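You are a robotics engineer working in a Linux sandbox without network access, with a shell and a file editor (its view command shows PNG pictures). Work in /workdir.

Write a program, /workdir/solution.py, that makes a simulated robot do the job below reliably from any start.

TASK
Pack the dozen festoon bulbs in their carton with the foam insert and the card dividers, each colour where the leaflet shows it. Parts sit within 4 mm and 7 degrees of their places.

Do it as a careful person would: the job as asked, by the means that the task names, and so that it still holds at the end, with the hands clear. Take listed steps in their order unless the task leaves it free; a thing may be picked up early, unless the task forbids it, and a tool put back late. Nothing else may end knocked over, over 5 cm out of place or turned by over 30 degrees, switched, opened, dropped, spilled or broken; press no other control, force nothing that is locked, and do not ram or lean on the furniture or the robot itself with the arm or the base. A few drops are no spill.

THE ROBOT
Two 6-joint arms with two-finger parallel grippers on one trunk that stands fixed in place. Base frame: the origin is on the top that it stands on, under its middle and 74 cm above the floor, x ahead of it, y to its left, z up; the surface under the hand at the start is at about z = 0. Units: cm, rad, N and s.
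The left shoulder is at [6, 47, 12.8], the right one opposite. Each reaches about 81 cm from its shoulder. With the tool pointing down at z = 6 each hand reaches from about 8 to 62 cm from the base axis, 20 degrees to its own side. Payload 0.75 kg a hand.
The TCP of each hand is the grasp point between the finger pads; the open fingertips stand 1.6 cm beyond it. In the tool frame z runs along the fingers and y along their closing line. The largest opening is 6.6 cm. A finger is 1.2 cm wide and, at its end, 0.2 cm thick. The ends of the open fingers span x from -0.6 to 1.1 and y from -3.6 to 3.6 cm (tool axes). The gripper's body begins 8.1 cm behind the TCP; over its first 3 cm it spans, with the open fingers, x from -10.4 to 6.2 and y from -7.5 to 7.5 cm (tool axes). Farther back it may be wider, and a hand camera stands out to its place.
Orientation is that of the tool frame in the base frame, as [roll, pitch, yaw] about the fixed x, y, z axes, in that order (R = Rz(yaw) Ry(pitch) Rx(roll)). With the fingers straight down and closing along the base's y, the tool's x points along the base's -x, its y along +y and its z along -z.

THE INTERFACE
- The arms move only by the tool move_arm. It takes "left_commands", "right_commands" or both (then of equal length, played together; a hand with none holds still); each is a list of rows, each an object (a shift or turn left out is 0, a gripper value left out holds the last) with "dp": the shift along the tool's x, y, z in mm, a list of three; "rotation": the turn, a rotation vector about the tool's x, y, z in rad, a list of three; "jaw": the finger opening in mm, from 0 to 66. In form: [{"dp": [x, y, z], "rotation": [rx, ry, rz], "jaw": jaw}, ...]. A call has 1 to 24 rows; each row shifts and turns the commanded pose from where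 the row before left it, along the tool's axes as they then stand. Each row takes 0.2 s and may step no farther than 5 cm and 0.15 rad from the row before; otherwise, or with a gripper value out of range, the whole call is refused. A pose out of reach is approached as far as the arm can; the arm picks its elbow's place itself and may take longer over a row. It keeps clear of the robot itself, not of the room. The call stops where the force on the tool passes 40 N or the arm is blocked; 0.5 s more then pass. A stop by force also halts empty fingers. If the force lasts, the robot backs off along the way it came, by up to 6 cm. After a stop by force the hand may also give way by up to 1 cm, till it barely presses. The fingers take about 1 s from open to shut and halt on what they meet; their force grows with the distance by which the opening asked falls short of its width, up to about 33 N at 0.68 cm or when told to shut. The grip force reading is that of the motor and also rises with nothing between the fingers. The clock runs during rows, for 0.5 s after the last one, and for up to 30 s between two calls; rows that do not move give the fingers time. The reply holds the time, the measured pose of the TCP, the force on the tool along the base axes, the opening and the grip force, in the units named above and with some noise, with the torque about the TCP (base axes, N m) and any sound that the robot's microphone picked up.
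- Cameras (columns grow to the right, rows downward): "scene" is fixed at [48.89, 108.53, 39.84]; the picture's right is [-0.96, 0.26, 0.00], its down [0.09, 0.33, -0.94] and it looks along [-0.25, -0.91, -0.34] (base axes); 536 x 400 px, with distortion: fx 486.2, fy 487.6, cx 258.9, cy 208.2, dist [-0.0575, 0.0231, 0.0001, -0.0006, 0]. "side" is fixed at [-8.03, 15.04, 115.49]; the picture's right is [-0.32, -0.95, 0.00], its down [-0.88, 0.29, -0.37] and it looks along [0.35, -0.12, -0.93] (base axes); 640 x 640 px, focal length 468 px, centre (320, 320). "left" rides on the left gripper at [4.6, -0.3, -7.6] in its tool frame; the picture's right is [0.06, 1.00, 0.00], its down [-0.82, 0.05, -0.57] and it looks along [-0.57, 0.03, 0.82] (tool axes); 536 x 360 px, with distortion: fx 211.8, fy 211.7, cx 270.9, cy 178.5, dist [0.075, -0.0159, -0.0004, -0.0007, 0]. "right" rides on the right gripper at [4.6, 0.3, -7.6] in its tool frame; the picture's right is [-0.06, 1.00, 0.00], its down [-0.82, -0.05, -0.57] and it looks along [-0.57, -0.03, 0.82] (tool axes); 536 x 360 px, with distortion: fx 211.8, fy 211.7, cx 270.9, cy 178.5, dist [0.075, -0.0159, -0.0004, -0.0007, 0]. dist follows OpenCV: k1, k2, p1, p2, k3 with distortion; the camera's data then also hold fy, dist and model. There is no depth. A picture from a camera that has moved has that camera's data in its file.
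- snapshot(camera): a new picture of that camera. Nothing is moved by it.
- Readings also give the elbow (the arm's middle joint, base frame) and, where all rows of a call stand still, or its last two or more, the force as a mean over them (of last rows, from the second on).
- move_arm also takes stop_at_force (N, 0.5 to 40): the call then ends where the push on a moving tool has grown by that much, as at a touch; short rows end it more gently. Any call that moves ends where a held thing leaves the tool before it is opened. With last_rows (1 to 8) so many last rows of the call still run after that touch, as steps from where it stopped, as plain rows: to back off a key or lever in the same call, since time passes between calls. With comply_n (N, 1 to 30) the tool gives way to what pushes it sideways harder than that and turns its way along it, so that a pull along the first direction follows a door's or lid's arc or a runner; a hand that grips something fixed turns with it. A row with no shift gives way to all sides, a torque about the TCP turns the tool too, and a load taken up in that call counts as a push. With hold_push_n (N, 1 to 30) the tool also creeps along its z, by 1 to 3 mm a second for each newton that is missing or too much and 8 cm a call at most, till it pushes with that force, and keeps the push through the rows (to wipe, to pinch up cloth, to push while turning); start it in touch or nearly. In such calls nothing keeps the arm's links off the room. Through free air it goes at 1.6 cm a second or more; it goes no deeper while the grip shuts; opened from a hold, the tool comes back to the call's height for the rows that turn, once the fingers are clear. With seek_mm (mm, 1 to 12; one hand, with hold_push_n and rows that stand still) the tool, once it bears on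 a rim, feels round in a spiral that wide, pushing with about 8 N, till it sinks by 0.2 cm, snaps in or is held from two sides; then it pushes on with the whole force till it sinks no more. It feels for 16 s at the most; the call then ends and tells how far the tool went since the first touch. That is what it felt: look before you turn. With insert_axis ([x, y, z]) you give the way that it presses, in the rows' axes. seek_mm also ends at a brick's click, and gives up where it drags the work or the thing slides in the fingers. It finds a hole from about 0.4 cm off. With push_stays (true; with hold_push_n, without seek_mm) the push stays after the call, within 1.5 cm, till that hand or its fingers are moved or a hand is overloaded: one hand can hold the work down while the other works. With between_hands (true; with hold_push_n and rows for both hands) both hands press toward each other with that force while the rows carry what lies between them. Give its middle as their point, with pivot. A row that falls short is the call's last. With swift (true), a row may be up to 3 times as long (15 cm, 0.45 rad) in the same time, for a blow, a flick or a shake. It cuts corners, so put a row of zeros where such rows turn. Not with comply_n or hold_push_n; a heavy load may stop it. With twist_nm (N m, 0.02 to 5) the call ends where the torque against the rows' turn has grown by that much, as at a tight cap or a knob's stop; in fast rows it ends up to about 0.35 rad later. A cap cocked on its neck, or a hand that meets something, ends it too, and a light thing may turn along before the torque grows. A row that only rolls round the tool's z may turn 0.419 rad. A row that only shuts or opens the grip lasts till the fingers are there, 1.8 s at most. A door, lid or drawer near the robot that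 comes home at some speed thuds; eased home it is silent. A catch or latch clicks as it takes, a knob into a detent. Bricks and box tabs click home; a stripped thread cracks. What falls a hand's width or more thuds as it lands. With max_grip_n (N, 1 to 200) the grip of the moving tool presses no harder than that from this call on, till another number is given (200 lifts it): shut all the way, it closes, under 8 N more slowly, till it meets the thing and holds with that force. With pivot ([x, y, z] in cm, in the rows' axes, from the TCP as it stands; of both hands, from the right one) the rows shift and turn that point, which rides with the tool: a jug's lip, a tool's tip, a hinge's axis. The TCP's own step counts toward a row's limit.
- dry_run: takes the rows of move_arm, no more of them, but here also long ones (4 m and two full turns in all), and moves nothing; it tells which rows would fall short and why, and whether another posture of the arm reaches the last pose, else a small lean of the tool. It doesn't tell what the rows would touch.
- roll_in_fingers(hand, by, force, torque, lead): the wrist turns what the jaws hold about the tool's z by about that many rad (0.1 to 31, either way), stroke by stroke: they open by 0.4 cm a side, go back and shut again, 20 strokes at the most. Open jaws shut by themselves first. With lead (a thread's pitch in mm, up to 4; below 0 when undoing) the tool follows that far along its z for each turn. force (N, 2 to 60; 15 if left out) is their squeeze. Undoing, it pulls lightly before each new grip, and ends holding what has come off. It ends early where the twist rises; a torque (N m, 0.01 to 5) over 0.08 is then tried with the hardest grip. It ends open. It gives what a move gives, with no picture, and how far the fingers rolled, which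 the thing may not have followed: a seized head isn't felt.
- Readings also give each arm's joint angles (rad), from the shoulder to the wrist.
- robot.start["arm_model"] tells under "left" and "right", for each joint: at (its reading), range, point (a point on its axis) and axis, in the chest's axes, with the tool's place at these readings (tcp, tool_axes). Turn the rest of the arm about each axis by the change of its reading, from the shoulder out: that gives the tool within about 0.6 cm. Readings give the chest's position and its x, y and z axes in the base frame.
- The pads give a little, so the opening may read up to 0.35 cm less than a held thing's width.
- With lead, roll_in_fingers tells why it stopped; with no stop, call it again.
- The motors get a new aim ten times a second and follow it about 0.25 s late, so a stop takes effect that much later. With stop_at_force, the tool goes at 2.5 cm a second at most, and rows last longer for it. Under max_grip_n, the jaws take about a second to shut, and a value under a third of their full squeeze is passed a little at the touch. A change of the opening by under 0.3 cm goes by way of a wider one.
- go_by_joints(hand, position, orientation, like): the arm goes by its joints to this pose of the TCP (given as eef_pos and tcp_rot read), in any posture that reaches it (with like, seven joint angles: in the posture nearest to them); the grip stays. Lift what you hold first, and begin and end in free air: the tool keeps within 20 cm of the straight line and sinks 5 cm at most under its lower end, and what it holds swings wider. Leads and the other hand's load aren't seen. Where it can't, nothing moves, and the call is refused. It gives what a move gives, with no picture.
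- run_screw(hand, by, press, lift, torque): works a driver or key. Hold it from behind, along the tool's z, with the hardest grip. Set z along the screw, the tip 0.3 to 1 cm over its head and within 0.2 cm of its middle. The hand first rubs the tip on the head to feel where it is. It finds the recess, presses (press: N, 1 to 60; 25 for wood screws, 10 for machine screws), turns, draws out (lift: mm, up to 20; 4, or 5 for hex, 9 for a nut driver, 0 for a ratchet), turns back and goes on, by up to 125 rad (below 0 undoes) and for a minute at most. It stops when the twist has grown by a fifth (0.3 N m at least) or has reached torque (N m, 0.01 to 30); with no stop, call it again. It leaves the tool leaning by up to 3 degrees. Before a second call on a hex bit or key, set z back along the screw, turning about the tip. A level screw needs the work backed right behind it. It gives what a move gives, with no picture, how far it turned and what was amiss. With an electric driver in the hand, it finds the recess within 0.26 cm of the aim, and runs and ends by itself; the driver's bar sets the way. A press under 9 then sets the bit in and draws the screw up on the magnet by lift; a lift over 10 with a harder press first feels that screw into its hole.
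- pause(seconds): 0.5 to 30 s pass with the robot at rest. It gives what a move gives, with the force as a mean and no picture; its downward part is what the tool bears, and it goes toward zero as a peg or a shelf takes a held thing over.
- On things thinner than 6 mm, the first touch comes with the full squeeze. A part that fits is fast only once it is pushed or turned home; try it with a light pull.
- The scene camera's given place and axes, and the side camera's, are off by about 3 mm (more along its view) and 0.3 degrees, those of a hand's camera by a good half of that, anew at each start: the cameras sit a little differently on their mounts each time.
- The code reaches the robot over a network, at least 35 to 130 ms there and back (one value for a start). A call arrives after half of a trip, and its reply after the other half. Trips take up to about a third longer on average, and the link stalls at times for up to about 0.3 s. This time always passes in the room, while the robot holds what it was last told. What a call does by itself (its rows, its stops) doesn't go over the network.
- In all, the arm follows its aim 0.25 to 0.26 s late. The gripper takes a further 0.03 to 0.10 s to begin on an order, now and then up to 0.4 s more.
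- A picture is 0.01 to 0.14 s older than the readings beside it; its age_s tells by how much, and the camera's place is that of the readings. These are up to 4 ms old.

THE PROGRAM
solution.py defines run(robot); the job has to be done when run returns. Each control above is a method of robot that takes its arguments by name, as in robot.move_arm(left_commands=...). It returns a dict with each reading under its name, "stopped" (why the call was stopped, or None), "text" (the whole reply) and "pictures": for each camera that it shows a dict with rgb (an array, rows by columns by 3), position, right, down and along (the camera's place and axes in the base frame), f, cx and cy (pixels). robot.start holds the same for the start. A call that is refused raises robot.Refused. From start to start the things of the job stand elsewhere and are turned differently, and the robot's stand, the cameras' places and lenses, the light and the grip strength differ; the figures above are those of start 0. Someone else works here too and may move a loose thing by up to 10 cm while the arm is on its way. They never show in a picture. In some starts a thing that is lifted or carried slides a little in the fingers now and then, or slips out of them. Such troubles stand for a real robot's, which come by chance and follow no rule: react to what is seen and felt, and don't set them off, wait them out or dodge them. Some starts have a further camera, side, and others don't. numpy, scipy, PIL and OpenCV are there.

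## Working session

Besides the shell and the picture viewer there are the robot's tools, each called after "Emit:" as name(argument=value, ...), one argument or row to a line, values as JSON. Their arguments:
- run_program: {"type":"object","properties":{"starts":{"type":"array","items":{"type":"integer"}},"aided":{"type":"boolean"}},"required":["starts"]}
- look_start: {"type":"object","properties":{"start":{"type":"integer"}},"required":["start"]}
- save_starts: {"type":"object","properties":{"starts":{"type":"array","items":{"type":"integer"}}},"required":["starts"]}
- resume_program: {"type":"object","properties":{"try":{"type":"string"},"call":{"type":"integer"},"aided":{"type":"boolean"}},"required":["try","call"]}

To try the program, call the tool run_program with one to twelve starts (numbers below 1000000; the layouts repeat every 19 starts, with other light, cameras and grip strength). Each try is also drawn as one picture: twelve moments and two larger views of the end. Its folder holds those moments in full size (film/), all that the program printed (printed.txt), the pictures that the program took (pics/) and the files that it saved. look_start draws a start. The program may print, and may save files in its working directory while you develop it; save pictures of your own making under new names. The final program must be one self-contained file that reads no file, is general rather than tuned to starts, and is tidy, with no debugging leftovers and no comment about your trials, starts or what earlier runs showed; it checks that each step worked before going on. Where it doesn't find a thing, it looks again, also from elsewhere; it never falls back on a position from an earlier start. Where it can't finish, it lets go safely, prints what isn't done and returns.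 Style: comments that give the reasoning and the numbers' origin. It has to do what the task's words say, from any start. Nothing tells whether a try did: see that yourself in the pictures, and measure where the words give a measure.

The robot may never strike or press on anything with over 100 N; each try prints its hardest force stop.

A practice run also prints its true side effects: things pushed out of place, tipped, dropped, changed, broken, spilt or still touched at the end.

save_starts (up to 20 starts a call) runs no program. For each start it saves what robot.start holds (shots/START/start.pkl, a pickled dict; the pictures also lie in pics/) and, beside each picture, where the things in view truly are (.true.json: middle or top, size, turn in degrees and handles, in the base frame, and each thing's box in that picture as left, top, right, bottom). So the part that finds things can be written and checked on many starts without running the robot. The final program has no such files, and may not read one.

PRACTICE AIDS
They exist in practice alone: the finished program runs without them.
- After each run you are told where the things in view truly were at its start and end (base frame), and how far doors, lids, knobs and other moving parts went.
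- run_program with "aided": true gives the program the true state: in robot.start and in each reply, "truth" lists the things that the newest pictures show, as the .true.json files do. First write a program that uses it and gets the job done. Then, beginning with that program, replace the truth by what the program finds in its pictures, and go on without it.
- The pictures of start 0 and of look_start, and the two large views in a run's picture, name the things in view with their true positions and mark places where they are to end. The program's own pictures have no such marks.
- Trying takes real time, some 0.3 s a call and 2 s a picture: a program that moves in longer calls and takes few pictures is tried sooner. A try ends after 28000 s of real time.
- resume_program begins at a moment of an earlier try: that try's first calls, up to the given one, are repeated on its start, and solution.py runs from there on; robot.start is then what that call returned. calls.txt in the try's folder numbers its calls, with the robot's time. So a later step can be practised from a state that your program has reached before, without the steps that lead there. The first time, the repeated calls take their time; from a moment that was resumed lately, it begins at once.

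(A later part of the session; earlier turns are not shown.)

View /workdir/v/side0.png

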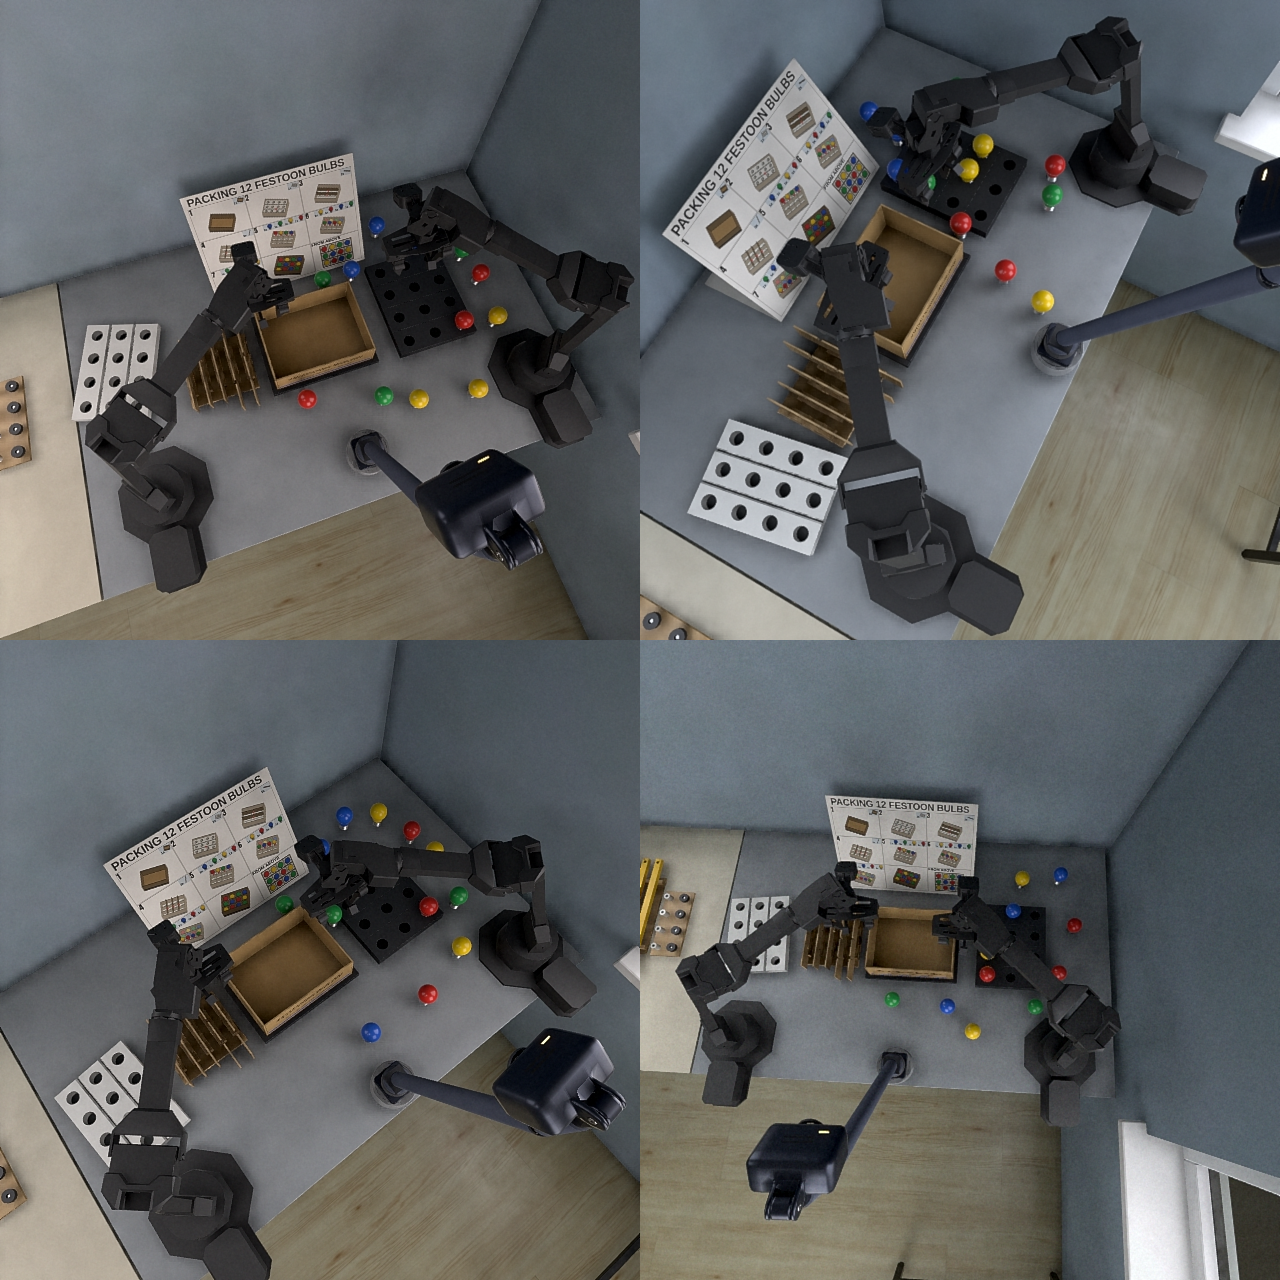

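View /workdir/v/scene0.png

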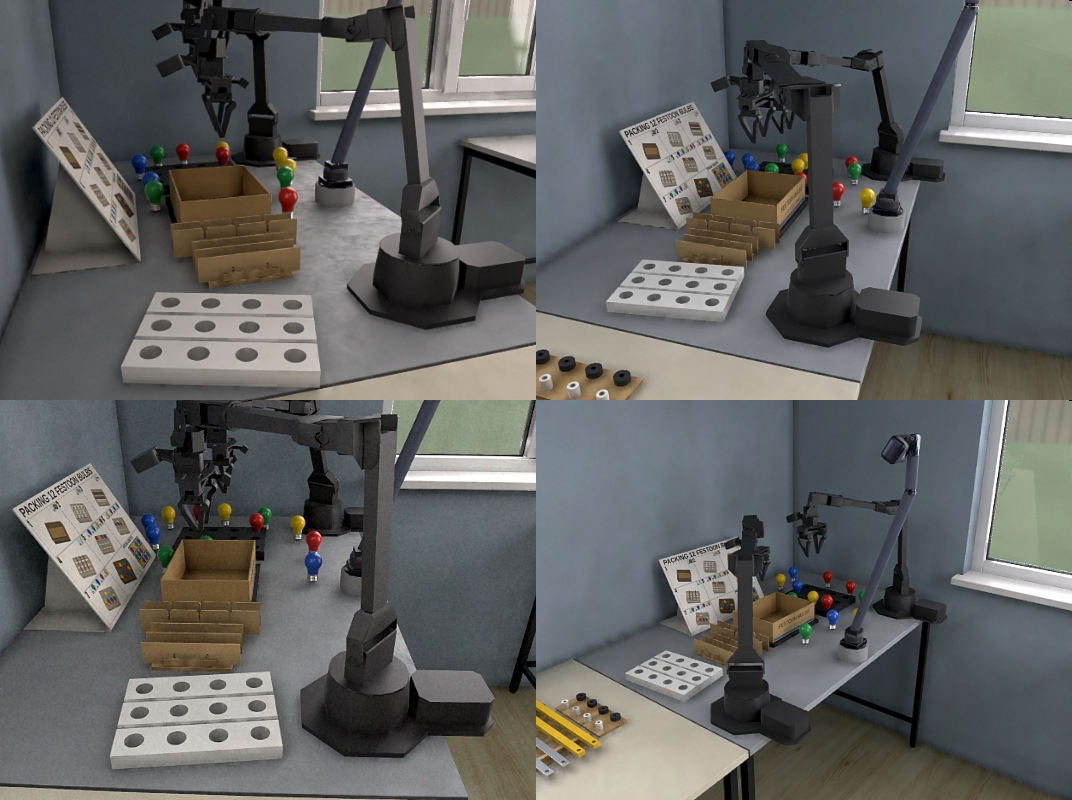

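View /workdir/v/side12.png

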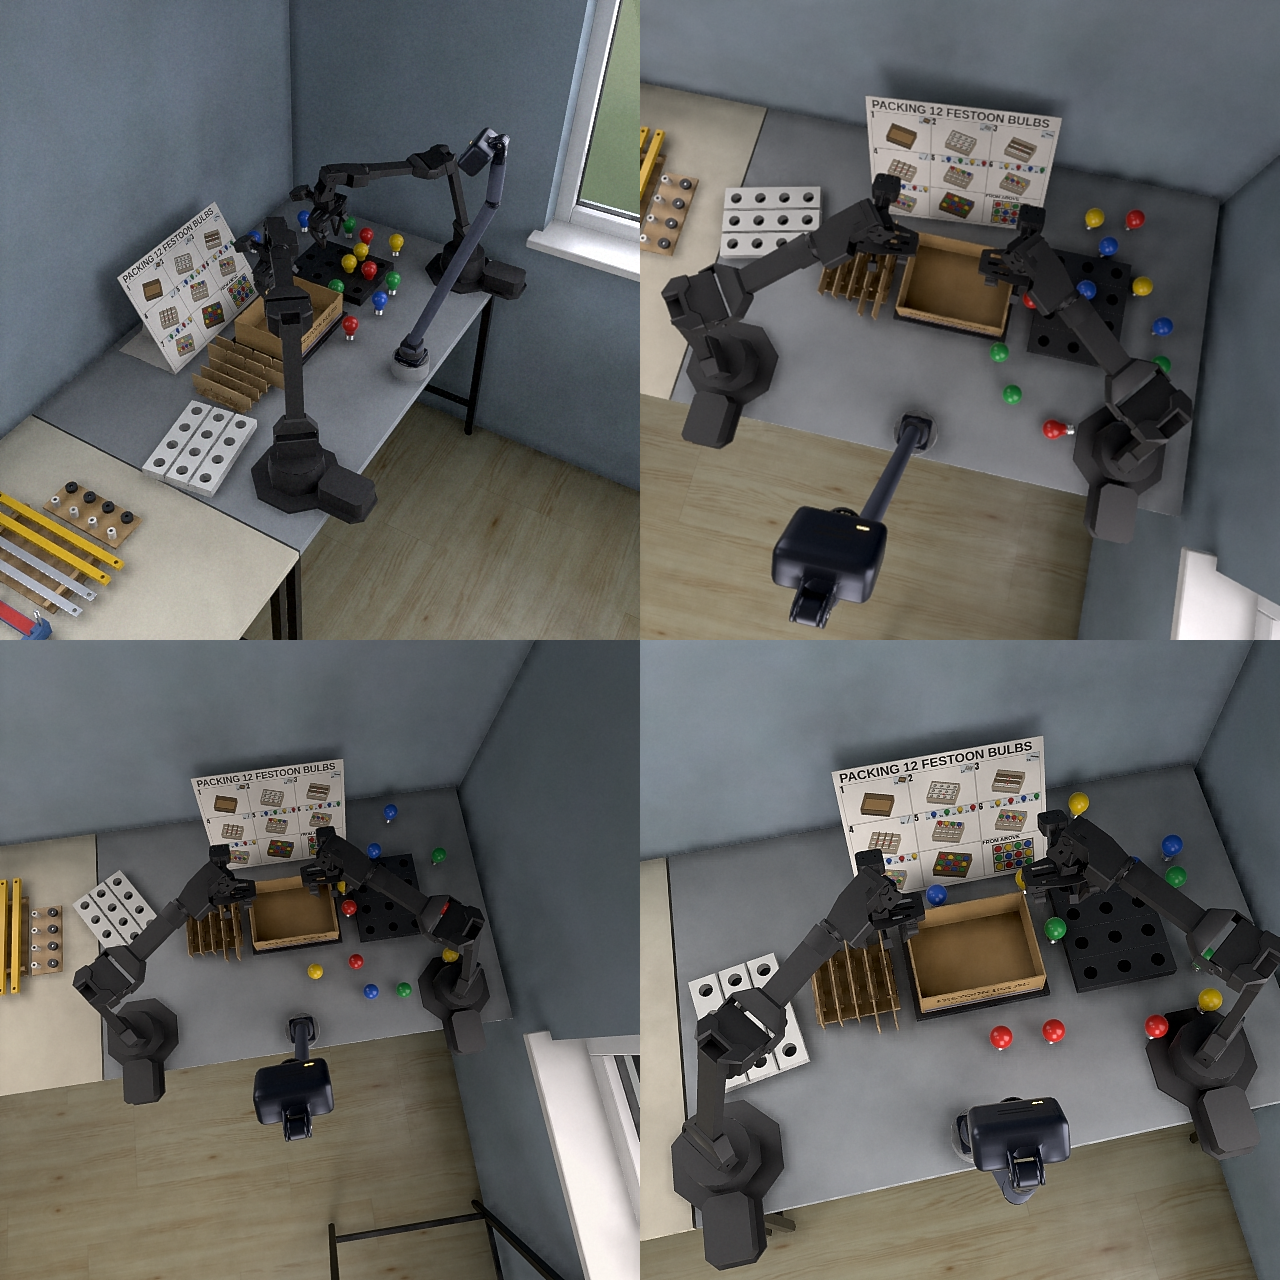

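View /workdir/v/scene12.png

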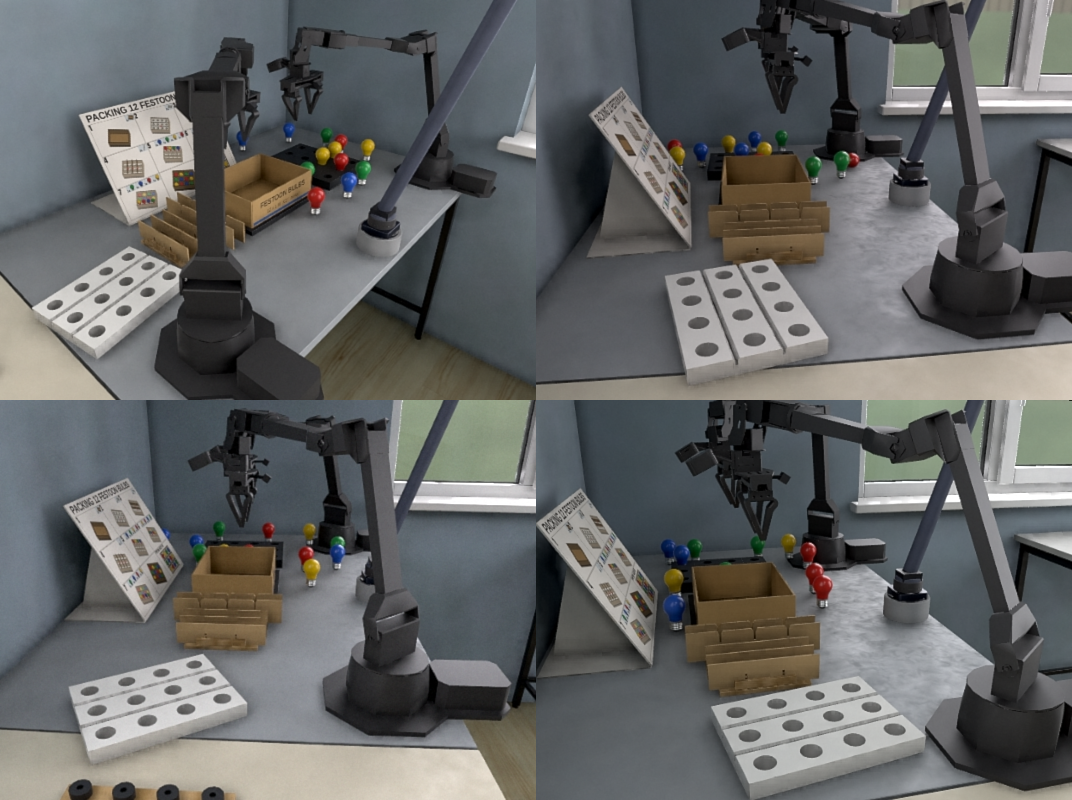

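Emit:
save_starts(
  starts=[19,20,21,22,23,24,25,26,27,28,29,30,31,32,33,34,35,36,37,100003],
)

```text
shots/19: start.pkl, pics/000_scene.true.json, pics/000_right.true.json, pics/000_left.true.json, pics/000_side.true.json
shots/20: start.pkl, pics/000_scene.true.json, pics/000_right.true.json, pics/000_left.true.json, pics/000_side.true.json
shots/21: start.pkl, pics/000_scene.true.json, pics/000_right.true.json, pics/000_left.true.json, pics/000_side.true.json
shots/22: start.pkl, pics/000_scene.true.json, pics/000_right.true.json, pics/000_left.true.json, pics/000_side.true.json
shots/23: start.pkl, pics/000_scene.true.json, pics/000_right.true.json, pics/000_left.true.json, pics/000_side.true.json
shots/24: start.pkl, pics/000_scene.true.json, pics/000_right.true.json, pics/000_left.true.json, pics/000_side.true.json
shots/25: start.pkl, pics/000_scene.true.json, pics/000_right.true.json, pics/000_left.true.json, pics/000_side.true.json
shots/26: start.pkl, pics/000_scene.true.json, pics/000_right.true.json, pics/000_left.true.json, pics/000_side.true.json
shots/27: start.pkl, pics/000_scene.true.json, pics/000_right.true.json, pics/000_left.true.json, pics/000_side.true.json
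shots/28: start.pkl, pics/000_scene.true.json, pics/000_right.true.json, pics/000_left.true.json, pics/000_side.true.json
shots/29: start.pkl, pics/000_scene.true.json, pics/000_right.true.json, pics/000_left.true.json, pics/000_side.true.json
shots/30: start.pkl, pics/000_scene.true.json, pics/000_right.true.json, pics/000_left.true.json, pics/000_side.true.json
shots/31: start.pkl, pics/000_scene.true.json, pics/000_right.true.json, pics/000_left.true.json, pics/000_side.true.json
shots/32: start.pkl, pics/000_scene.true.json, pics/000_right.true.json, pics/000_left.true.json, pics/000_side.true.json
shots/33: start.pkl, pics/000_scene.true.json, pics/000_right.true.json, pics/000_left.true.json, pics/000_side.true.json
shots/34: start.pkl, pics/000_scene.true.json, pics/000_right.true.json, pics/000_left.true.json, pics/000_side.true.json
shots/35: start.pkl, pics/000_scene.true.json, pics/000_right.true.json, pics/000_left.true.json, pics/000_side.true.json
shots/36: start.pkl, pics/000_scene.true.json, pics/000_right.true.json, pics/000_left.true.json, pics/000_side.true.json
shots/37: start.pkl, pics/000_scene.true.json, pics/000_right.true.json, pics/000_left.true.json, pics/000_side.true.json
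shots/100003: start.pkl, pics/000_scene.true.json, pics/000_right.true.json, pics/000_left.true.json, pics/000_side.true.json
```

```bash
cd /workdir; cat > dev/b.py <<'E'
import pickle,json,glob,numpy as np,cv2,os
for i in sorted(map(int,os.listdir('shots'))):
    s=pickle.load(open(f'shots/{i}/start.pkl','rb'))
    P=s['pictures']
    T={}
    for f in glob.glob(f'shots/{i}/pics/*.true.json'):
        for t in json.load(open(f))['things']:
            T[(t['name'],tuple(t['centre']))]=t
    fo=[ (k[1],T[k]['yaw']) for k in T if 'foam' in k[0]]
    print(i,i%19,[(k,P[k]['position'].round(0).tolist(),P[k]['f']) for k in P if k[0]=='s'],P['left']['f'],P['left']['rgb'].shape[:2],s['left_eef_pos'],s['arm_model']['left']['point'][1],fo)
E
python3 dev/b.py
```

```text
0 0 [('scene', [49.0, 109.0, 40.0], 486.2), ('side', [-8.0, 15.0, 115.0], 468.1)] 211.8 (360, 536) [32.21, 14.76, 23.23] [6.0, 47.0, 0.0] [((38.5, 52.2, 1.3), 163.0)]
1 1 [('scene', [-16.0, 133.0, 59.0], 516.5), ('side', [2.0, 39.0, 116.0], 585.3)] 211.8 (360, 536) [30.76, 17.62, 27.91] [6.0, 47.0, 0.0] [((36.8, 49.0, 1.3), -170.0)]
2 2 [('scene', [20.0, 109.0, 52.0], 483.0), ('side', [-4.0, 24.0, 122.0], 533.1)] 211.8 (360, 536) [35.49, 22.23, 23.29] [6.0, 47.0, 0.0] [((32.3, 50.3, 1.3), -173.0)]
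3 3 [('scene', [-78.0, 137.0, 83.0], 516.5), ('side', [-1.0, -18.0, 122.0], 405.7)] 211.8 (360, 536) [34.04, 9.85, 23.17] [6.0, 47.0, 0.0] [((37.1, 46.6, 1.3), -174.0)]
4 4 [('scene', [-9.0, 0.0, 65.0], 219.0), ('side', [54.0, 19.0, 160.0], 674.6)] 211.8 (360, 536) [33.54, 11.37, 23.21] [6.0, 47.0, 0.0] [((36.0, 47.7, 1.3), -146.0)]
5 5 [('scene', [48.0, 141.0, 60.0], 516.5), ('side', [-17.0, 20.0, 156.0], 657.9)] 211.8 (360, 536) [27.86, 8.24, 27.74] [6.0, 47.0, 0.0] [((35.9, 46.9, 1.3), -98.0)]
6 6 [('scene', [-34.0, 169.0, 81.0], 516.5), ('side', [1.0, 33.0, 120.0], 630.6)] 211.8 (360, 536) [41.69, 37.15, 23.35] [6.0, 47.0, 0.0] [((32.2, 53.4, 1.3), 105.0)]
7 7 [('scene', [-24.0, 85.0, 62.0], 403.8), ('side', [49.0, 1.0, 161.0], 705.0)] 211.8 (360, 536) [33.09, 12.59, 23.25] [6.0, 47.0, 0.0] [((36.7, 49.2, 1.3), 129.0)]
8 8 [('scene', [-39.0, -67.0, 58.0], 461.3), ('side', [-33.0, 99.0, 156.0], 879.2)] 211.8 (360, 536) [34.81, 6.78, 23.18] [6.0, 47.0, 0.0] [((35.9, 42.3, 1.3), 46.0)]
9 9 [('scene', [45.0, 109.0, 56.0], 516.5), ('side', [-1.0, 23.0, 126.0], 538.6)] 211.8 (360, 536) [33.75, 10.87, 23.24] [6.0, 47.0, 0.0] [((34.7, 50.1, 1.3), -139.0)]
10 10 [('scene', [-65.0, 218.0, 66.0], 516.5), ('side', [40.0, 21.0, 128.0], 579.3)] 211.8 (360, 536) [32.9, 13.2, 23.2] [6.0, 47.0, 0.0] [((32.7, 49.6, 1.3), 147.0)]
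11 11 [('scene', [-85.0, 131.0, 87.0], 516.5), ('side', [7.0, 42.0, 117.0], 483.5)] 211.8 (360, 536) [33.7, 11.11, 26.75] [6.0, 47.0, 0.0] [((32.3, 51.5, 1.3), 18.0)]
12 12 [('scene', [-33.0, 81.0, 56.0], 416.1), ('side', [-68.0, 160.0, 160.0], 879.2)] 211.8 (360, 536) [31.99, 15.28, 23.3] [6.0, 47.0, 0.0] [((30.2, 51.7, 1.3), 99.0)]
13 13 [('scene', [41.0, 108.0, 40.0], 478.3), ('side', [3.0, -10.0, 123.0], 512.4)] 211.8 (360, 536) [33.01, 12.91, 25.97] [6.0, 47.0, 0.0] [((42.7, 47.8, 1.3), 103.0)]
14 14 [('scene', [23.0, 115.0, 45.0], 468.6), ('side', [-8.0, -4.0, 125.0], 415.9)] 211.8 (360, 536) [32.82, 13.39, 23.25] [6.0, 47.0, 0.0] [((43.8, 52.1, 1.3), 32.0)]
15 15 [('scene', [48.0, 99.0, 42.0], 515.3), ('side', [-24.0, 8.0, 149.0], 770.0)] 211.8 (360, 536) [34.11, 9.76, 23.18] [6.0, 47.0, 0.0] [((31.8, 40.2, 1.3), 10.0)]
16 16 [('scene', [42.0, -19.0, 128.0], 304.4), ('side', [-30.0, 131.0, 138.0], 879.2)] 211.8 (360, 536) [28.37, 6.41, 27.37] [6.0, 47.0, 0.0] [((33.8, 51.0, 1.3), 128.0)]
17 17 [('scene', [51.0, 100.0, 63.0], 396.2), ('side', [-5.0, 33.0, 119.0], 539.6)] 211.8 (360, 536) [34.58, 7.88, 23.12] [6.0, 47.0, 0.0] [((34.2, 48.7, 1.3), -27.0)]
18 18 [('scene', [-29.0, 128.0, 59.0], 516.5), ('side', [42.0, 25.0, 161.0], 752.1)] 211.8 (360, 536) [33.7, 10.96, 23.21] [6.0, 47.0, 0.0] [((32.8, 49.3, 1.3), 44.0)]
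19 0 [('scene', [54.0, 108.0, 39.0], 497.4), ('side', [-7.0, 25.0, 115.0], 483.5)] 211.8 (360, 536) [33.82, 10.48, 23.2] [6.0, 47.0, 0.0] [((38.5, 52.2, 1.3), 163.0)]
20 1 [('scene', [-29.0, 90.0, 48.0], 452.4), ('side', [-12.0, -15.0, 152.0], 680.7)] 211.8 (360, 536) [32.41, 14.39, 23.31] [6.0, 47.0, 0.0] [((36.9, 49.0, 1.3), -170.0)]
21 2 [('scene', [-76.0, 209.0, 76.0], 516.5), ('side', [38.0, 28.0, 125.0], 494.3)] 211.8 (360, 536) [31.77, 15.79, 23.29] [6.0, 47.0, 0.0] [((32.3, 50.3, 1.3), -173.0)]
22 3 [('scene', [13.0, 108.0, 35.0], 516.5), ('side', [4.0, 18.0, 124.0], 538.2)] 211.8 (360, 536) [34.7, 7.24, 23.12] [6.0, 47.0, 0.0] [((37.0, 46.6, 1.3), -174.0)]
23 4 [('scene', [69.0, 98.0, 62.0], 458.6), ('side', [7.0, 62.0, 105.0], 542.7)] 211.8 (360, 536) [34.5, 8.21, 23.14] [6.0, 47.0, 0.0] [((36.0, 47.7, 1.3), -146.0)]
24 5 [('scene', [-38.0, 126.0, 58.0], 516.5), ('side', [61.0, 14.0, 124.0], 518.1)] 211.8 (360, 536) [27.83, 8.29, 28.35] [6.0, 47.0, 0.0] [((35.9, 46.9, 1.3), -98.0)]
25 6 [('scene', [-84.0, 136.0, 89.0], 516.5), ('side', [-5.0, 19.0, 121.0], 505.4)] 211.8 (360, 536) [32.08, 31.54, 25.67] [6.0, 47.0, 0.0] [((32.2, 53.4, 1.3), 105.0)]
26 7 [('scene', [28.0, 111.0, 42.0], 480.0), ('side', [2.0, -3.0, 121.0], 517.9)] 211.8 (360, 536) [33.44, 11.76, 26.09] [6.0, 47.0, 0.0] [((36.7, 49.2, 1.3), 129.0)]
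27 8 [('scene', [-26.0, 78.0, 62.0], 391.8), ('side', [-15.0, 4.0, 151.0], 709.3)] 211.8 (360, 536) [34.24, 8.98, 23.14] [6.0, 47.0, 0.0] [((35.9, 42.3, 1.3), 46.0)]
28 9 [('scene', [-18.0, 102.0, 57.0], 426.6), ('side', [-8.0, 30.0, 122.0], 533.1)] 211.8 (360, 536) [32.98, 13.04, 23.28] [6.0, 47.0, 0.0] [((34.7, 50.1, 1.3), -139.0)]
29 10 [('scene', [40.0, 107.0, 58.0], 406.0), ('side', [1.0, 19.0, 126.0], 587.4)] 211.8 (360, 536) [26.78, 11.25, 28.7] [6.0, 47.0, 0.0] [((32.7, 49.6, 1.3), 147.0)]
30 11 [('scene', [31.0, 109.0, 45.0], 439.9), ('side', [-4.0, 22.0, 120.0], 498.2)] 211.8 (360, 536) [32.38, 14.34, 23.28] [6.0, 47.0, 0.0] [((32.3, 51.5, 1.3), 18.0)]
31 12 [('scene', [-49.0, 165.0, 55.0], 516.5), ('side', [-17.0, 26.0, 150.0], 751.7)] 211.8 (360, 536) [33.08, 12.72, 23.29] [6.0, 47.0, 0.0] [((30.2, 51.7, 1.3), 99.0)]
32 13 [('scene', [60.0, 97.0, 60.0], 405.4), ('side', [-15.0, -28.0, 152.0], 799.2)] 211.8 (360, 536) [32.68, 13.75, 23.22] [6.0, 47.0, 0.0] [((42.7, 47.8, 1.3), 103.0)]
33 14 [('scene', [-88.0, 136.0, 92.0], 516.5), ('side', [-14.0, 9.0, 160.0], 703.9)] 211.8 (360, 536) [32.48, 14.25, 23.23] [6.0, 47.0, 0.0] [((43.8, 52.1, 1.3), 32.0)]
34 15 [('scene', [-11.0, 127.0, 55.0], 516.5), ('side', [26.0, 25.0, 121.0], 506.6)] 211.8 (360, 536) [34.03, 10.01, 23.19] [6.0, 47.0, 0.0] [((31.8, 40.2, 1.3), 10.0)]
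35 16 [('scene', [17.0, 1.0, 128.0], 391.7), ('side', [-13.0, 106.0, 112.0], 693.0)] 211.8 (360, 536) [28.58, 5.36, 27.43] [6.0, 47.0, 0.0] [((33.8, 51.0, 1.3), 128.0)]
36 17 [('scene', [70.0, 93.0, 60.0], 446.8), ('side', [3.0, 27.0, 123.0], 507.5)] 211.8 (360, 536) [27.83, 8.32, 27.69] [6.0, 47.0, 0.0] [((34.2, 48.7, 1.3), -27.0)]
37 18 [('scene', [34.0, 109.0, 51.0], 425.2), ('side', [5.0, -17.0, 121.0], 440.5)] 211.8 (360, 536) [33.41, 11.81, 23.24] [6.0, 47.0, 0.0] [((32.8, 49.4, 1.3), 44.0)]
100003 6 [('scene', [-4.0, 104.0, 58.0], 388.5), ('side', [-22.0, -1.0, 153.0], 688.3)] 211.8 (360, 536) [30.13, 29.13, 28.77] [6.0, 47.0, 0.0] [((32.2, 53.4, 1.3), 105.0)]
```

Emit:
look_start(
  start=15,
)

```text
clock: 0.0
left_eef_pos: [34.11, 9.76, 23.18]
left_tcp_rot: [3.131, -0.007, 3.141]
left_ft_force: [-0.1, 0.0, -0.8]
left_ft_torque: [-0.01, 0.02, 0.0]
left_gripper_width: 6.59
left_gripper_force: 0.0
left_joint angles: [0.925, 0.408, 0.0, 0.988, 0.0, 1.758, 0.923]
left_elbow: [16.51, 33.11, 38.01]
right_eef_pos: [35.38, -22.33, 23.28]
right_tcp_rot: [-3.135, -0.007, -3.14]
right_ft_force: [0.3, 1.5, 0.0]
right_ft_torque: [-0.04, 0.02, 0.0]
right_gripper_width: 6.59
right_gripper_force: 0.1
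right_joint angles: [0.698, 0.087, 0.0, 1.447, -0.002, 1.618, 0.696]
right_elbow: [12.57, -41.49, 42.19]
chest position: [-0.01, 0.0, 12.79]
chest axes: [[1.0, 0.0004, 0.0], [-0.0004, 1.0, 0.0], [0.0, 0.0, 1.0]]
pictures: runs/003_start15/pics/000_scene.png, runs/003_start15/pics/000_right.png, runs/003_start15/pics/000_left.png, runs/003_start15/pics/000_side.png
```

```bash
cd /workdir; cat > solution.py <<'E'
import numpy as np, pickle, time
from scipy.spatial.transform import Rotation as Rot
def pose(r,h): return np.array(r[h+'_eef_pos']),Rot.from_euler('xyz',r[h+'_tcp_rot']).as_matrix()
def run(robot):
    r=robot.start
    def mv(h,rows,**k):
        t=time.time()
        r=robot.move_arm(**{h+'_commands':rows},**k)
        print(h,rows[0],len(rows),'->',r['clock'],r[h+'_eef_pos'],r[h+'_tcp_rot'],r[h+'_ft_force'],r['stopped'],list(r['pictures']),round(time.time()-t,2))
        return r
    r=mv('left',[{'dp':[0,0,0]}])
    print(r['text']); print([k for k in r]); print(r.get('truth'))
    for i in range(3): r=mv('left',[{'dp':[0,0,0]}])
    for i in range(8): r=mv('left',[{'dp':[0,1,0]}])
    for i in range(12): r=mv('left',[{'dp':[0,-1,0]}])
    for i in range(8): r=mv('left',[{'dp':[0,0,-2]}])
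    for i in range(8): r=mv('left',[{'dp':[0,0,2]}])
    r=mv('left',[{'dp':[0,-30,0]}]*3)
    r=robot.snapshot(camera='left'); print(r['text'], r.get('truth'))
    r=mv('left',[{'dp':[-30,0,0]}]*4)
    robot.snapshot(camera='left')
    r=mv('left',[{'dp':[30,0,0]}]*6)
    robot.snapshot(camera='left')
    r=mv('left',[{'dp':[0,30,0]}]*7)
    robot.snapshot(camera='left')
    r=mv('left',[{'dp':[0,30,0]}]*7)
    robot.snapshot(camera='left')
    r=mv('right',[{'dp':[-20,20,10]}]*7)
    robot.snapshot(camera='right')
    print(robot.dry_run(left_commands=[{'dp':[-600,0,0]}]))
    print(robot.dry_run(left_commands=[{'dp':[220,0,150]}]))
    print(dir(robot))
E
```

```text
(no output)
```

Emit:
run_program(
  starts=[0],
  aided=true,
)

```text
start 0: the program ran to its end; ended at 44 s after 54 calls; force stops 0; side effects: none; picture: runs/004_start0/film.png
truly, at the start (base frame, cm): foam insert middle [38.5, 52.2, 1.3], turned 163.0 degrees; long divider middle [31.0, 24.6, 3.5], turned 0.0 degrees; long divider middle [31.0, 21.0, 3.5], turned 0.0 degrees; short divider middle [31.0, 35.4, 3.0], turned 0.0 degrees; short divider middle [31.0, 31.8, 3.0], turned 0.0 degrees; short divider middle [31.0, 28.2, 3.0], turned 0.0 degrees; red festoon bulb middle [22.3, -34.2, 4.3], turned 90.0 degrees; yellow festoon bulb middle [20.8, -43.0, 3.9], turned 1.0 degrees; green festoon bulb middle [41.5, -43.0, 3.9], turned 172.0 degrees; blue festoon bulb middle [55.9, -23.5, 3.9], turned 120.0 degrees; green festoon bulb middle [10.7, -7.8, 3.9], turned 179.0 degrees; blue festoon bulb middle [47.3, -32.6, 3.9], turned 39.0 degrees; red festoon bulb middle [33.3, -44.3, 3.9], turned 79.0 degrees; yellow festoon bulb middle [5.2, -30.0, 3.9], turned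 -33.0 degrees; yellow festoon bulb middle [7.4, -15.5, 3.9], turned -114.0 degrees; red festoon bulb middle [15.8, 9.6, 3.9], turned -91.0 degrees
truly, at the end (base frame, cm): foam insert middle [38.5, 52.2, 1.3], turned 163.0 degrees; long divider middle [31.0, 24.6, 3.5], turned 0.0 degrees; long divider middle [31.0, 21.0, 3.5], turned 0.0 degrees; short divider middle [31.0, 35.4, 3.0], turned 0.0 degrees; short divider middle [31.0, 31.8, 3.0], turned 0.0 degrees; short divider middle [31.0, 28.2, 3.0], turned 0.0 degrees; red festoon bulb middle [22.3, -34.2, 4.3], turned 90.0 degrees; yellow festoon bulb middle [20.8, -43.0, 3.9], turned 1.0 degrees; green festoon bulb middle [41.5, -43.0, 3.9], turned 172.0 degrees; blue festoon bulb middle [55.9, -23.5, 3.9], turned 120.0 degrees; green festoon bulb middle [10.7, -7.8, 3.9], turned 179.0 degrees; blue festoon bulb middle [47.3, -32.6, 3.9], turned 39.0 degrees; red festoon bulb middle [33.3, -44.3, 3.9], turned 79.0 degrees; yellow festoon bulb middle [5.2, -30.0, 3.9], turned -33.0 degrees; yellow festoon bulb middle [7.4, -15.5, 3.9], turned -114.0 degrees; red festoon bulb middle [15.8, 9.6, 3.9], turned -91.0 degrees
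2.5]}, {'name': 'long divider', 'centre': [31.0, 24.6, 3.5], 'size': [24.2, 0.3, 5.4], 'yaw': 0.0, 'tilt': 0, 'foot_top_z': [0.8, 6.2]}, {'name': 'long divider', 'centre': [31.0, 21.0, 3.5], 'size': [24.2, 0.3, 5.4], 'yaw': 0.0, 'tilt': 0, 'foot_top_z': [0.8, 6.2]}, {'name': 'short divider', 'centre': [31.0, 35.4, 3.0], 'size': [18.1, 0.3, 4.4], 'yaw': 0.0, 'tilt': 0, 'foot_top_z': [0.8, 5.2]}, {'name': 'short divider', 'centre': [31.0, 31.8, 3.0], 'size': [18.1, 0.3, 4.4], 'yaw': 0.0, 'tilt': 0, 'foot_top_z': [0.8, 5.2]}, {'name': 'short divider', 'centre': [31.0, 28.2, 3.0], 'size': [18.1, 0.3, 4.4], 'yaw': 0.0, 'tilt': 0, 'foot_top_z': [0.8, 5.2]}, {'name': 'red festoon bulb', 'centre': [22.3, -34.2, 4.3], 'size': [4.5, 4.5, 7.8], 'yaw': 90.0, 'tilt': 0, 'foot_top_z': [0.4, 8.2]}, {'name': 'yellow festoon bulb', 'centre': [20.8, -43.0, 3.9], 'size': [4.5, 4.5, 7.8], 'yaw': 1.0, 'tilt': 0, 'foot_top_z': [0.0, 7.8]}, {'name': 'green festoon bulb', 'centre': [41.5, -43.0, 3.9], 'size': [4.5, 4.5, 7.8], 'yaw': 172.0, 'tilt': 0, 'foot_top_z': [0.0, 7.8]}, {'name': 'blue festoon bulb', 'centre': [55.9, -23.5, 3.9], 'size': [4.5, 4.5, 7.8], 'yaw': 120.0, 'tilt': 0, 'foot_top_z': [0.0, 7.8]}, {'name': 'green festoon bulb', 'centre': [10.7, -7.8, 3.9], 'size': [4.5, 4.5, 7.8], 'yaw': 179.0, 'tilt': 0, 'foot_top_z': [0.0, 7.8]}, {'name': 'blue festoon bulb', 'centre': [47.3, -32.6, 3.9], 'size': [4.5, 4.5, 7.8], 'yaw': 39.0, 'tilt': 0, 'foot_top_z': [0.0, 7.8]}, {'name': 'red festoon bulb', 'centre': [33.3, -44.3, 3.9], 'size': [4.5, 4.5, 7.8], 'yaw': 79.0, 'tilt': 0, 'foot_top_z': [0.0, 7.8]}, {'name': 'yellow festoon bulb', 'centre': [5.2, -30.0, 3.9], 'size': [4.5, 4.5, 7.8], 'yaw': -33.0, 'tilt': 0, 'foot_top_z': [0.0, 7.8]}, {'name': 'yellow festoon bulb', 'centre': [7.4,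 -15.5, 3.9], 'size': [4.5, 4.5, 7.8], 'yaw': -114.0, 'tilt': 0, 'foot_top_z': [0.0, 7.8]}, {'name': 'red festoon bulb', 'centre': [15.8, 9.6, 3.9], 'size': [4.5, 4.5, 7.8], 'yaw': -91.0, 'tilt': 0, 'foot_top_z': [0.0, 7.8]}], 'pictures': {}}
['Refused', '__class__', '__delattr__', '__dict__', '__dir__', '__doc__', '__eq__', '__firstlineno__', '__format__', '__ge__', '__getattr__', '__getattribute__', '__getstate__', '__gt__', '__hash__', '__init__', '__init_subclass__', '__le__', '__lt__', '__module__', '__ne__', '__new__', '__reduce__', '__reduce_ex__', '__repr__', '__setattr__', '__sizeof__', '__static_attributes__', '__str__', '__subclasshook__', '__weakref__', '_answer', '_n', 'start']
```

```bash
cd /workdir; ls runs/004_start0 runs/004_start0/*/ | head -60; cut -c1-420 runs/004_start0/printed.txt | sed "s/{'dp': //"; head -5 runs/004_start0/calls.txt
```

```text
runs/004_start0:
calls.txt
film
film.png
pics
printed.txt
solution.py

runs/004_start0/film/:
00_0s.png
01_6s.png
02_6s.png
03_11s.png
04_17s.png
05_23s.png
06_23s.png
07_29s.png
08_34s.png
09_39s.png
10_39s.png
11_44s.png

runs/004_start0/pics/:
000_left.json
000_left.png
000_right.json
000_right.png
000_scene.json
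000_scene.png
000_side.json
000_side.png
048_left.json
048_left.png
050_left.json
050_left.png
052_left.json
052_left.png
055_left.json
055_left.png
057_left.json
057_left.png
059_right.json
059_right.png
left [0, 0, 0]} 1 -> 0.8 [32.23, 14.75, 23.24] [3.133, -0.007, 3.141] [-1.4, 1.8, -1.5] None [] 0.46
clock: 0.8
left_eef_pos: [32.23, 14.75, 23.24]
left_tcp_rot: [3.133, -0.007, 3.141]
left_ft_force: [-1.4, 1.8, -1.5]
left_mean force: [-1.37, 1.59, -1.51]
left_ft_torque: [-0.12, -0.04, 0.03]
left_gripper_width: 6.59
left_gripper_force: 0.0
left_joint angles: [0.888, 0.202, 0.0, 1.293, 0.0, 1.658, 0.887]
left_elbow: [13.49, 37.78, 41.01]
right_eef_pos: [30.17, -18.56, 29.76]
right_tcp_rot: [-3.133, -0.005, -3.14]
right_ft_force: [2.0, 0.6, 2.1]
right_mean force: [1.39, 1.06, 1.47]
right_ft_torque: [-0.13, 0.08, -0.01]
right_gripper_width: 6.59
right_gripper_force: 0.2
right_joint angles: [0.867, 0.086, 0.0, 1.232, 0.0, 1.834, 0.864]
right_elbow: [11.5, -40.5, 42.21]
left joints allow a turn about the tool's z of: [3.84, -2.094]
chest position: [-0.0, 0.0, 12.8]
chest axes: [[1.0, 0.0, 0.0], [0.0, 1.0, 0.0], [0.0, 0.0, 1.0]]
['stopped', 'text', 'clock', 'left_eef_pos', 'left_tcp_rot', 'left_ft_force', 'left_mean force', 'left_ft_torque', 'left_gripper_width', 'left_gripper_force', 'left_joint angles', 'left_elbow', 'right_eef_pos', 'right_tcp_rot', 'right_ft_force', 'right_mean force', 'right_ft_torque', 'right_gripper_width', 'right_gripper_force', 'right_joint angles', 'right_elbow', "left joints allow a turn about the tool's z of", 'c
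[{'name': 'foam insert', 'centre': [38.5, 52.2, 1.3], 'size': [24.2, 18.1, 2.5], 'yaw': 163.0, 'tilt': 0, 'foot_top_z': [0.0, 2.5]}, {'name': 'long divider', 'centre': [31.0, 24.6, 3.5], 'size': [24.2, 0.3, 5.4], 'yaw': 0.0, 'tilt': 0, 'foot_top_z': [0.8, 6.2]}, {'name': 'long divider', 'centre': [31.0, 21.0, 3.5], 'size': [24.2, 0.3, 5.4], 'yaw': 0.0, 'tilt': 0, 'foot_top_z': [0.8, 6.2]}, {'name': 'short divider', '
left [0, 0, 0]} 1 -> 1.6 [32.23, 14.75, 23.25] [3.133, -0.007, 3.141] [-1.7, 1.3, -1.0] None [] 0.36
left [0, 0, 0]} 1 -> 2.5 [32.23, 14.74, 23.25] [3.133, -0.007, 3.141] [-0.8, 1.9, -1.3] None [] 0.44
left [0, 0, 0]} 1 -> 3.3 [32.23, 14.74, 23.26] [3.133, -0.007, 3.14] [-1.2, 1.3, -1.8] None [] 0.44
left [0, 1, 0]} 1 -> 4.1 [32.23, 14.74, 23.26] [3.133, -0.007, 3.14] [0.8, -2.2, 1.1] None [] 0.53
left [0, 1, 0]} 1 -> 4.9 [32.23, 14.75, 23.25] [3.131, -0.007, 3.14] [3.7, -3.9, 2.7] None [] 0.45
left [0, 1, 0]} 1 -> 5.7 [32.25, 14.81, 23.2] [3.131, -0.007, 3.141] [2.8, -5.0, 3.6] None [] 0.44
left [0, 1, 0]} 1 -> 6.5 [32.27, 14.85, 23.18] [3.129, -0.009, 3.141] [2.7, -4.7, 2.9] None [] 0.81
left [0, 1, 0]} 1 -> 7.3 [32.25, 15.02, 22.97] [3.124, -0.012, -3.142] [4.4, -6.0, 3.5] None [] 0.35
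left [0, 1, 0]} 1 -> 8.2 [32.29, 15.1, 22.93] [3.122, -0.014, 3.141] [4.7, -6.2, 3.5] None [] 0.37
left [0, 1, 0]} 1 -> 9.0 [32.28, 15.17, 22.8] [3.12, -0.016, 3.141] [4.6, -7.0, 4.0] None [] 0.37
left [0, 1, 0]} 1 -> 9.9 [32.28, 15.19, 22.77] [3.12, -0.016, 3.141] [4.1, -6.8, 4.4] None [] 0.38
left [0, -1, 0]} 1 -> 10.7 [32.28, 15.2, 22.77] [3.12, -0.016, 3.141] [4.6, -6.7, 3.8] None [] 0.37
left [0, -1, 0]} 1 -> 11.5 [32.28, 15.21, 22.77] [3.12, -0.016, 3.141] [2.5, -3.1, 1.2] None [] 0.33
left [0, -1, 0]} 1 -> 12.3 [32.28, 15.21, 22.78] [3.12, -0.016, 3.141] [0.7, -0.3, -1.0] None [] 0.62
left [0, -1, 0]} 1 -> 13.1 [32.28, 15.21, 22.8] [3.12, -0.016, 3.141] [1.1, -0.8, 0.3] None [] 0.32
left [0, -1, 0]} 1 -> 13.9 [32.17, 15.12, 22.81] [3.12, -0.016, 3.14] [-2.4, 3.1, -4.4] None [] 0.39
left [0, -1, 0]} 1 -> 14.7 [32.17, 15.1, 22.86] [3.122, -0.014, 3.14] [-2.4, 4.4, -4.6] None [] 0.32
left [0, -1, 0]} 1 -> 15.6 [32.21, 14.97, 23.05] [3.128, -0.01, 3.14] [-3.5, 5.1, -5.1] None [] 0.36
left [0, -1, 0]} 1 -> 16.4 [32.14, 14.89, 23.15] [3.128, -0.009, 3.14] [-4.4, 5.9, -4.8] None [] 0.37
left [0, -1, 0]} 1 -> 17.2 [32.17, 14.83, 23.25] [3.131, -0.007, 3.14] [-4.1, 6.7, -5.4] None [] 0.32
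left [0, -1, 0]} 1 -> 18.0 [32.17, 14.79, 23.31] [3.131, -0.007, 3.14] [-5.3, 6.5, -4.7] None [] 0.69
left [0, -1, 0]} 1 -> 18.8 [32.13, 14.66, 23.44] [3.134, -0.003, 3.14] [-5.7, 7.4, -4.8] None [] 0.37
left [0, -1, 0]} 1 -> 19.6 [32.13, 14.62, 23.48] [3.137, -0.003, 3.14] [-5.6, 7.6, -4.6] None [] 0.42
left [0, 0, -2]} 1 -> 20.4 [32.18, 14.54, 23.64] [3.137, -0.003, 3.14] [-5.5, 8.0, -4.9] None [] 0.44
left [0, 0, -2]} 1 -> 21.2 [32.13, 14.54, 23.86] [3.135, -0.003, 3.14] [-5.0, 8.0, -4.7] None [] 0.46
left [0, 0, -2]} 1 -> 22.0 [32.12, 14.58, 24.08] [3.135, -0.003, 3.14] [-5.2, 6.9, -6.1] None [] 0.38
left [0, 0, -2]} 1 -> 22.9 [32.12, 14.51, 24.33] [3.136, -0.002, 3.14] [-5.6, 7.2, -4.6] None [] 0.36
left [0, 0, -2]} 1 -> 23.7 [32.11, 14.52, 24.49] [3.136, -0.002, 3.14] [-5.3, 7.1, -5.6] None [] 0.62
left [0, 0, -2]} 1 -> 24.5 [32.13, 14.52, 24.67] [3.136, -0.002, 3.14] [-5.2, 6.2, -5.3] None [] 0.31
left [0, 0, -2]} 1 -> 25.3 [32.1, 14.54, 24.83] [3.135, -0.004, 3.14] [-5.8, 7.3, -5.1] None [] 0.33
left [0, 0, -2]} 1 -> 26.1 [32.1, 14.56, 25.1] [3.137, -0.002, 3.14] [-6.0, 7.6, -5.8] None [] 0.34
left [0, 0, 2]} 1 -> 26.9 [32.1, 14.56, 25.11] [3.137, -0.002, 3.14] [-1.4, 1.5, 0.8] None [] 0.33
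left [0, 0, 2]} 1 -> 27.7 [32.15, 14.46, 25.1] [3.14, 0.0, 3.14] [0.0, -0.1, 1.5] None [] 0.34
left [0, 0, 2]} 1 -> 28.5 [32.18, 14.42, 24.84] [3.14, 0.002, 3.14] [2.1, -2.0, 3.7] None [] 0.4
left [0, 0, 2]} 1 -> 29.4 [32.18, 14.41, 24.6] [3.14, 0.0, 3.14] [2.0, -2.4, 4.8] None [] 0.67
left [0, 0, 2]} 1 -> 30.2 [32.21, 14.39, 24.45] [3.14, 0.0, 3.14] [2.4, -2.1, 4.7] None [] 0.35
left [0, 0, 2]} 1 -> 31.0 [32.23, 14.38, 24.22] [3.138, 0.0, 3.14] [1.6, -3.2, 4.1] None [] 0.33
left [0, 0, 2]} 1 -> 31.8 [32.23, 14.36, 24.04] [3.138, 0.0, 3.14] [0.9, -3.4, 4.8] None [] 0.39
left [0, 0, 2]} 1 -> 32.6 [32.22, 14.39, 23.77] [3.137, -0.002, 3.14] [2.6, -3.1, 4.1] None [] 0.45
left [0, -30, 0]} 3 -> 33.8 [32.23, 5.69, 23.36] [3.133, -0.004, 3.14] [-6.7, 10.1, -5.8] None [] 0.58
taken [{'name': 'foam insert', 'centre': [38.5, 52.2, 1.3], 'size': [24.2, 18.1, 2.5], 'yaw': 163.0, 'tilt': 0, 'foot_top_z': [0.0, 2.5]}, {'name': 'long divider', 'centre': [31.0, 24.6, 3.5], 'size': [24.2, 0.3, 5.4], 'yaw': 0.0, 'tilt': 0, 'foot_top_z': [0.8, 6.2]}, {'name': 'long divider', 'centre': [31.0, 21.0, 3.5], 'size': [24.2, 0.3, 5.4], 'yaw': 0.0, 'tilt': 0, 'foot_top_z': [0.8, 6.2]}, {'name': 'short divid
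left [-30, 0, 0]} 4 -> 35.0 [37.38, 5.36, 23.38] [3.135, -0.004, 3.142] [-3.5, 4.9, -1.7] None [] 0.59
left [30, 0, 0]} 6 -> 37.1 [19.74, 5.01, 22.12] [3.103, -0.009, 3.14] [4.0, -12.2, 4.1] None [] 0.8
left [0, 30, 0]} 7 -> 39.2 [19.48, 26.17, 23.12] [3.131, -0.001, 3.14] [2.3, -5.0, 2.2] None [] 0.86
left [0, 30, 0]} 7 -> 41.3 [19.84, 47.33, 23.45] [-3.14, -0.001, 3.137] [4.8, 0.5, 3.7] None [] 0.87
right [-20, 20, 10]} 7 -> 43.3 [39.97, -8.47, 24.76] [-3.138, -0.002, -3.14] [-4.0, -4.5, -0.9] None [] 0.79
{'stopped': None, 'text': 'left hand would fall short: row 1 (row 1: the arm is stretched; short by 21.4 cm and 0.0 rad; no clear posture reaches the last pose from here)', 'left hand would fall short': 'row 1 (row 1: the arm is stretched; short by 21.4 cm and 0.0 rad; no clear posture reaches the last pose from here)', 'truth': [{'name': 'foam insert', 'centre': [38.5, 52.2, 1.3], 'size': [24.2, 18.1, 2.5], 'yaw': 1
{'stopped': None, 'text': "left hand would fall short: row 1 (row 1: the arm would meet the robot's body; short by 13.9 cm and 0.0 rad; no clear posture reaches the last pose from here)", 'left hand would fall short': "row 1 (row 1: the arm would meet the robot's body; short by 13.9 cm and 0.0 rad; no clear posture reaches the last pose from here)", 'truth': [{'name': 'foam insert', 'centre': [38.5, 52.2, 1.3], 'size
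['Refused', '__class__', '__delattr__', '__dict__', '__dir__', '__doc__', '__eq__', '__firstlineno__', '__format__', '__ge__', '__getattr__', '__getattribute__', '__getstate__', '__gt__', '__hash__', '__init__', '__init_subclass__', '__le__', '__lt__', '__module__', '__ne__', '__new__', '__reduce__', '__reduce_ex__', '__repr__', '__setattr__', '__sizeof__', '__static_attributes__', '__str__', '__subclasshook__', '__w
1 0.8 s move_arm
2 1.6 s move_arm
3 2.5 s move_arm
4 3.3 s move_arm
5 4.1 s move_arm
```

```bash
cd /workdir; cat > dev/m.py <<'E'
# montage: m.py out cols scale files...
import sys,cv2,numpy as np,os
def montage(ims,cols,sc=1,labels=None):
    ims=[cv2.resize(i,None,fx=sc,fy=sc,interpolation=cv2.INTER_CUBIC if sc>1 else cv2.INTER_AREA) for i in ims]
    if labels:
        for i,l in zip(ims,labels): cv2.putText(i,str(l),(3,i.shape[0]-5),0,0.45,(0,255,255),1)
    h=max(i.shape[0] for i in ims);w=max(i.shape[1] for i in ims)
    ims=[cv2.copyMakeBorder(i,0,h-i.shape[0],0,w-i.shape[1],0) for i in ims]
    while len(ims)%cols: ims.append(np.zeros_like(ims[0]))
    return np.vstack([np.hstack(ims[i:i+cols]) for i in range(0,len(ims),cols)])
if __name__=='__main__':
    fs=sys.argv[4:]
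    cv2.imwrite(sys.argv[1],montage([cv2.imread(f) for f in fs],int(sys.argv[2]),float(sys.argv[3]),[os.path.basename(f) for f in fs]))
E
python3 dev/m.py v/a.png 2 1.5 runs/004_start0/pics/0[45]*.png
```

```text
(no output)
```

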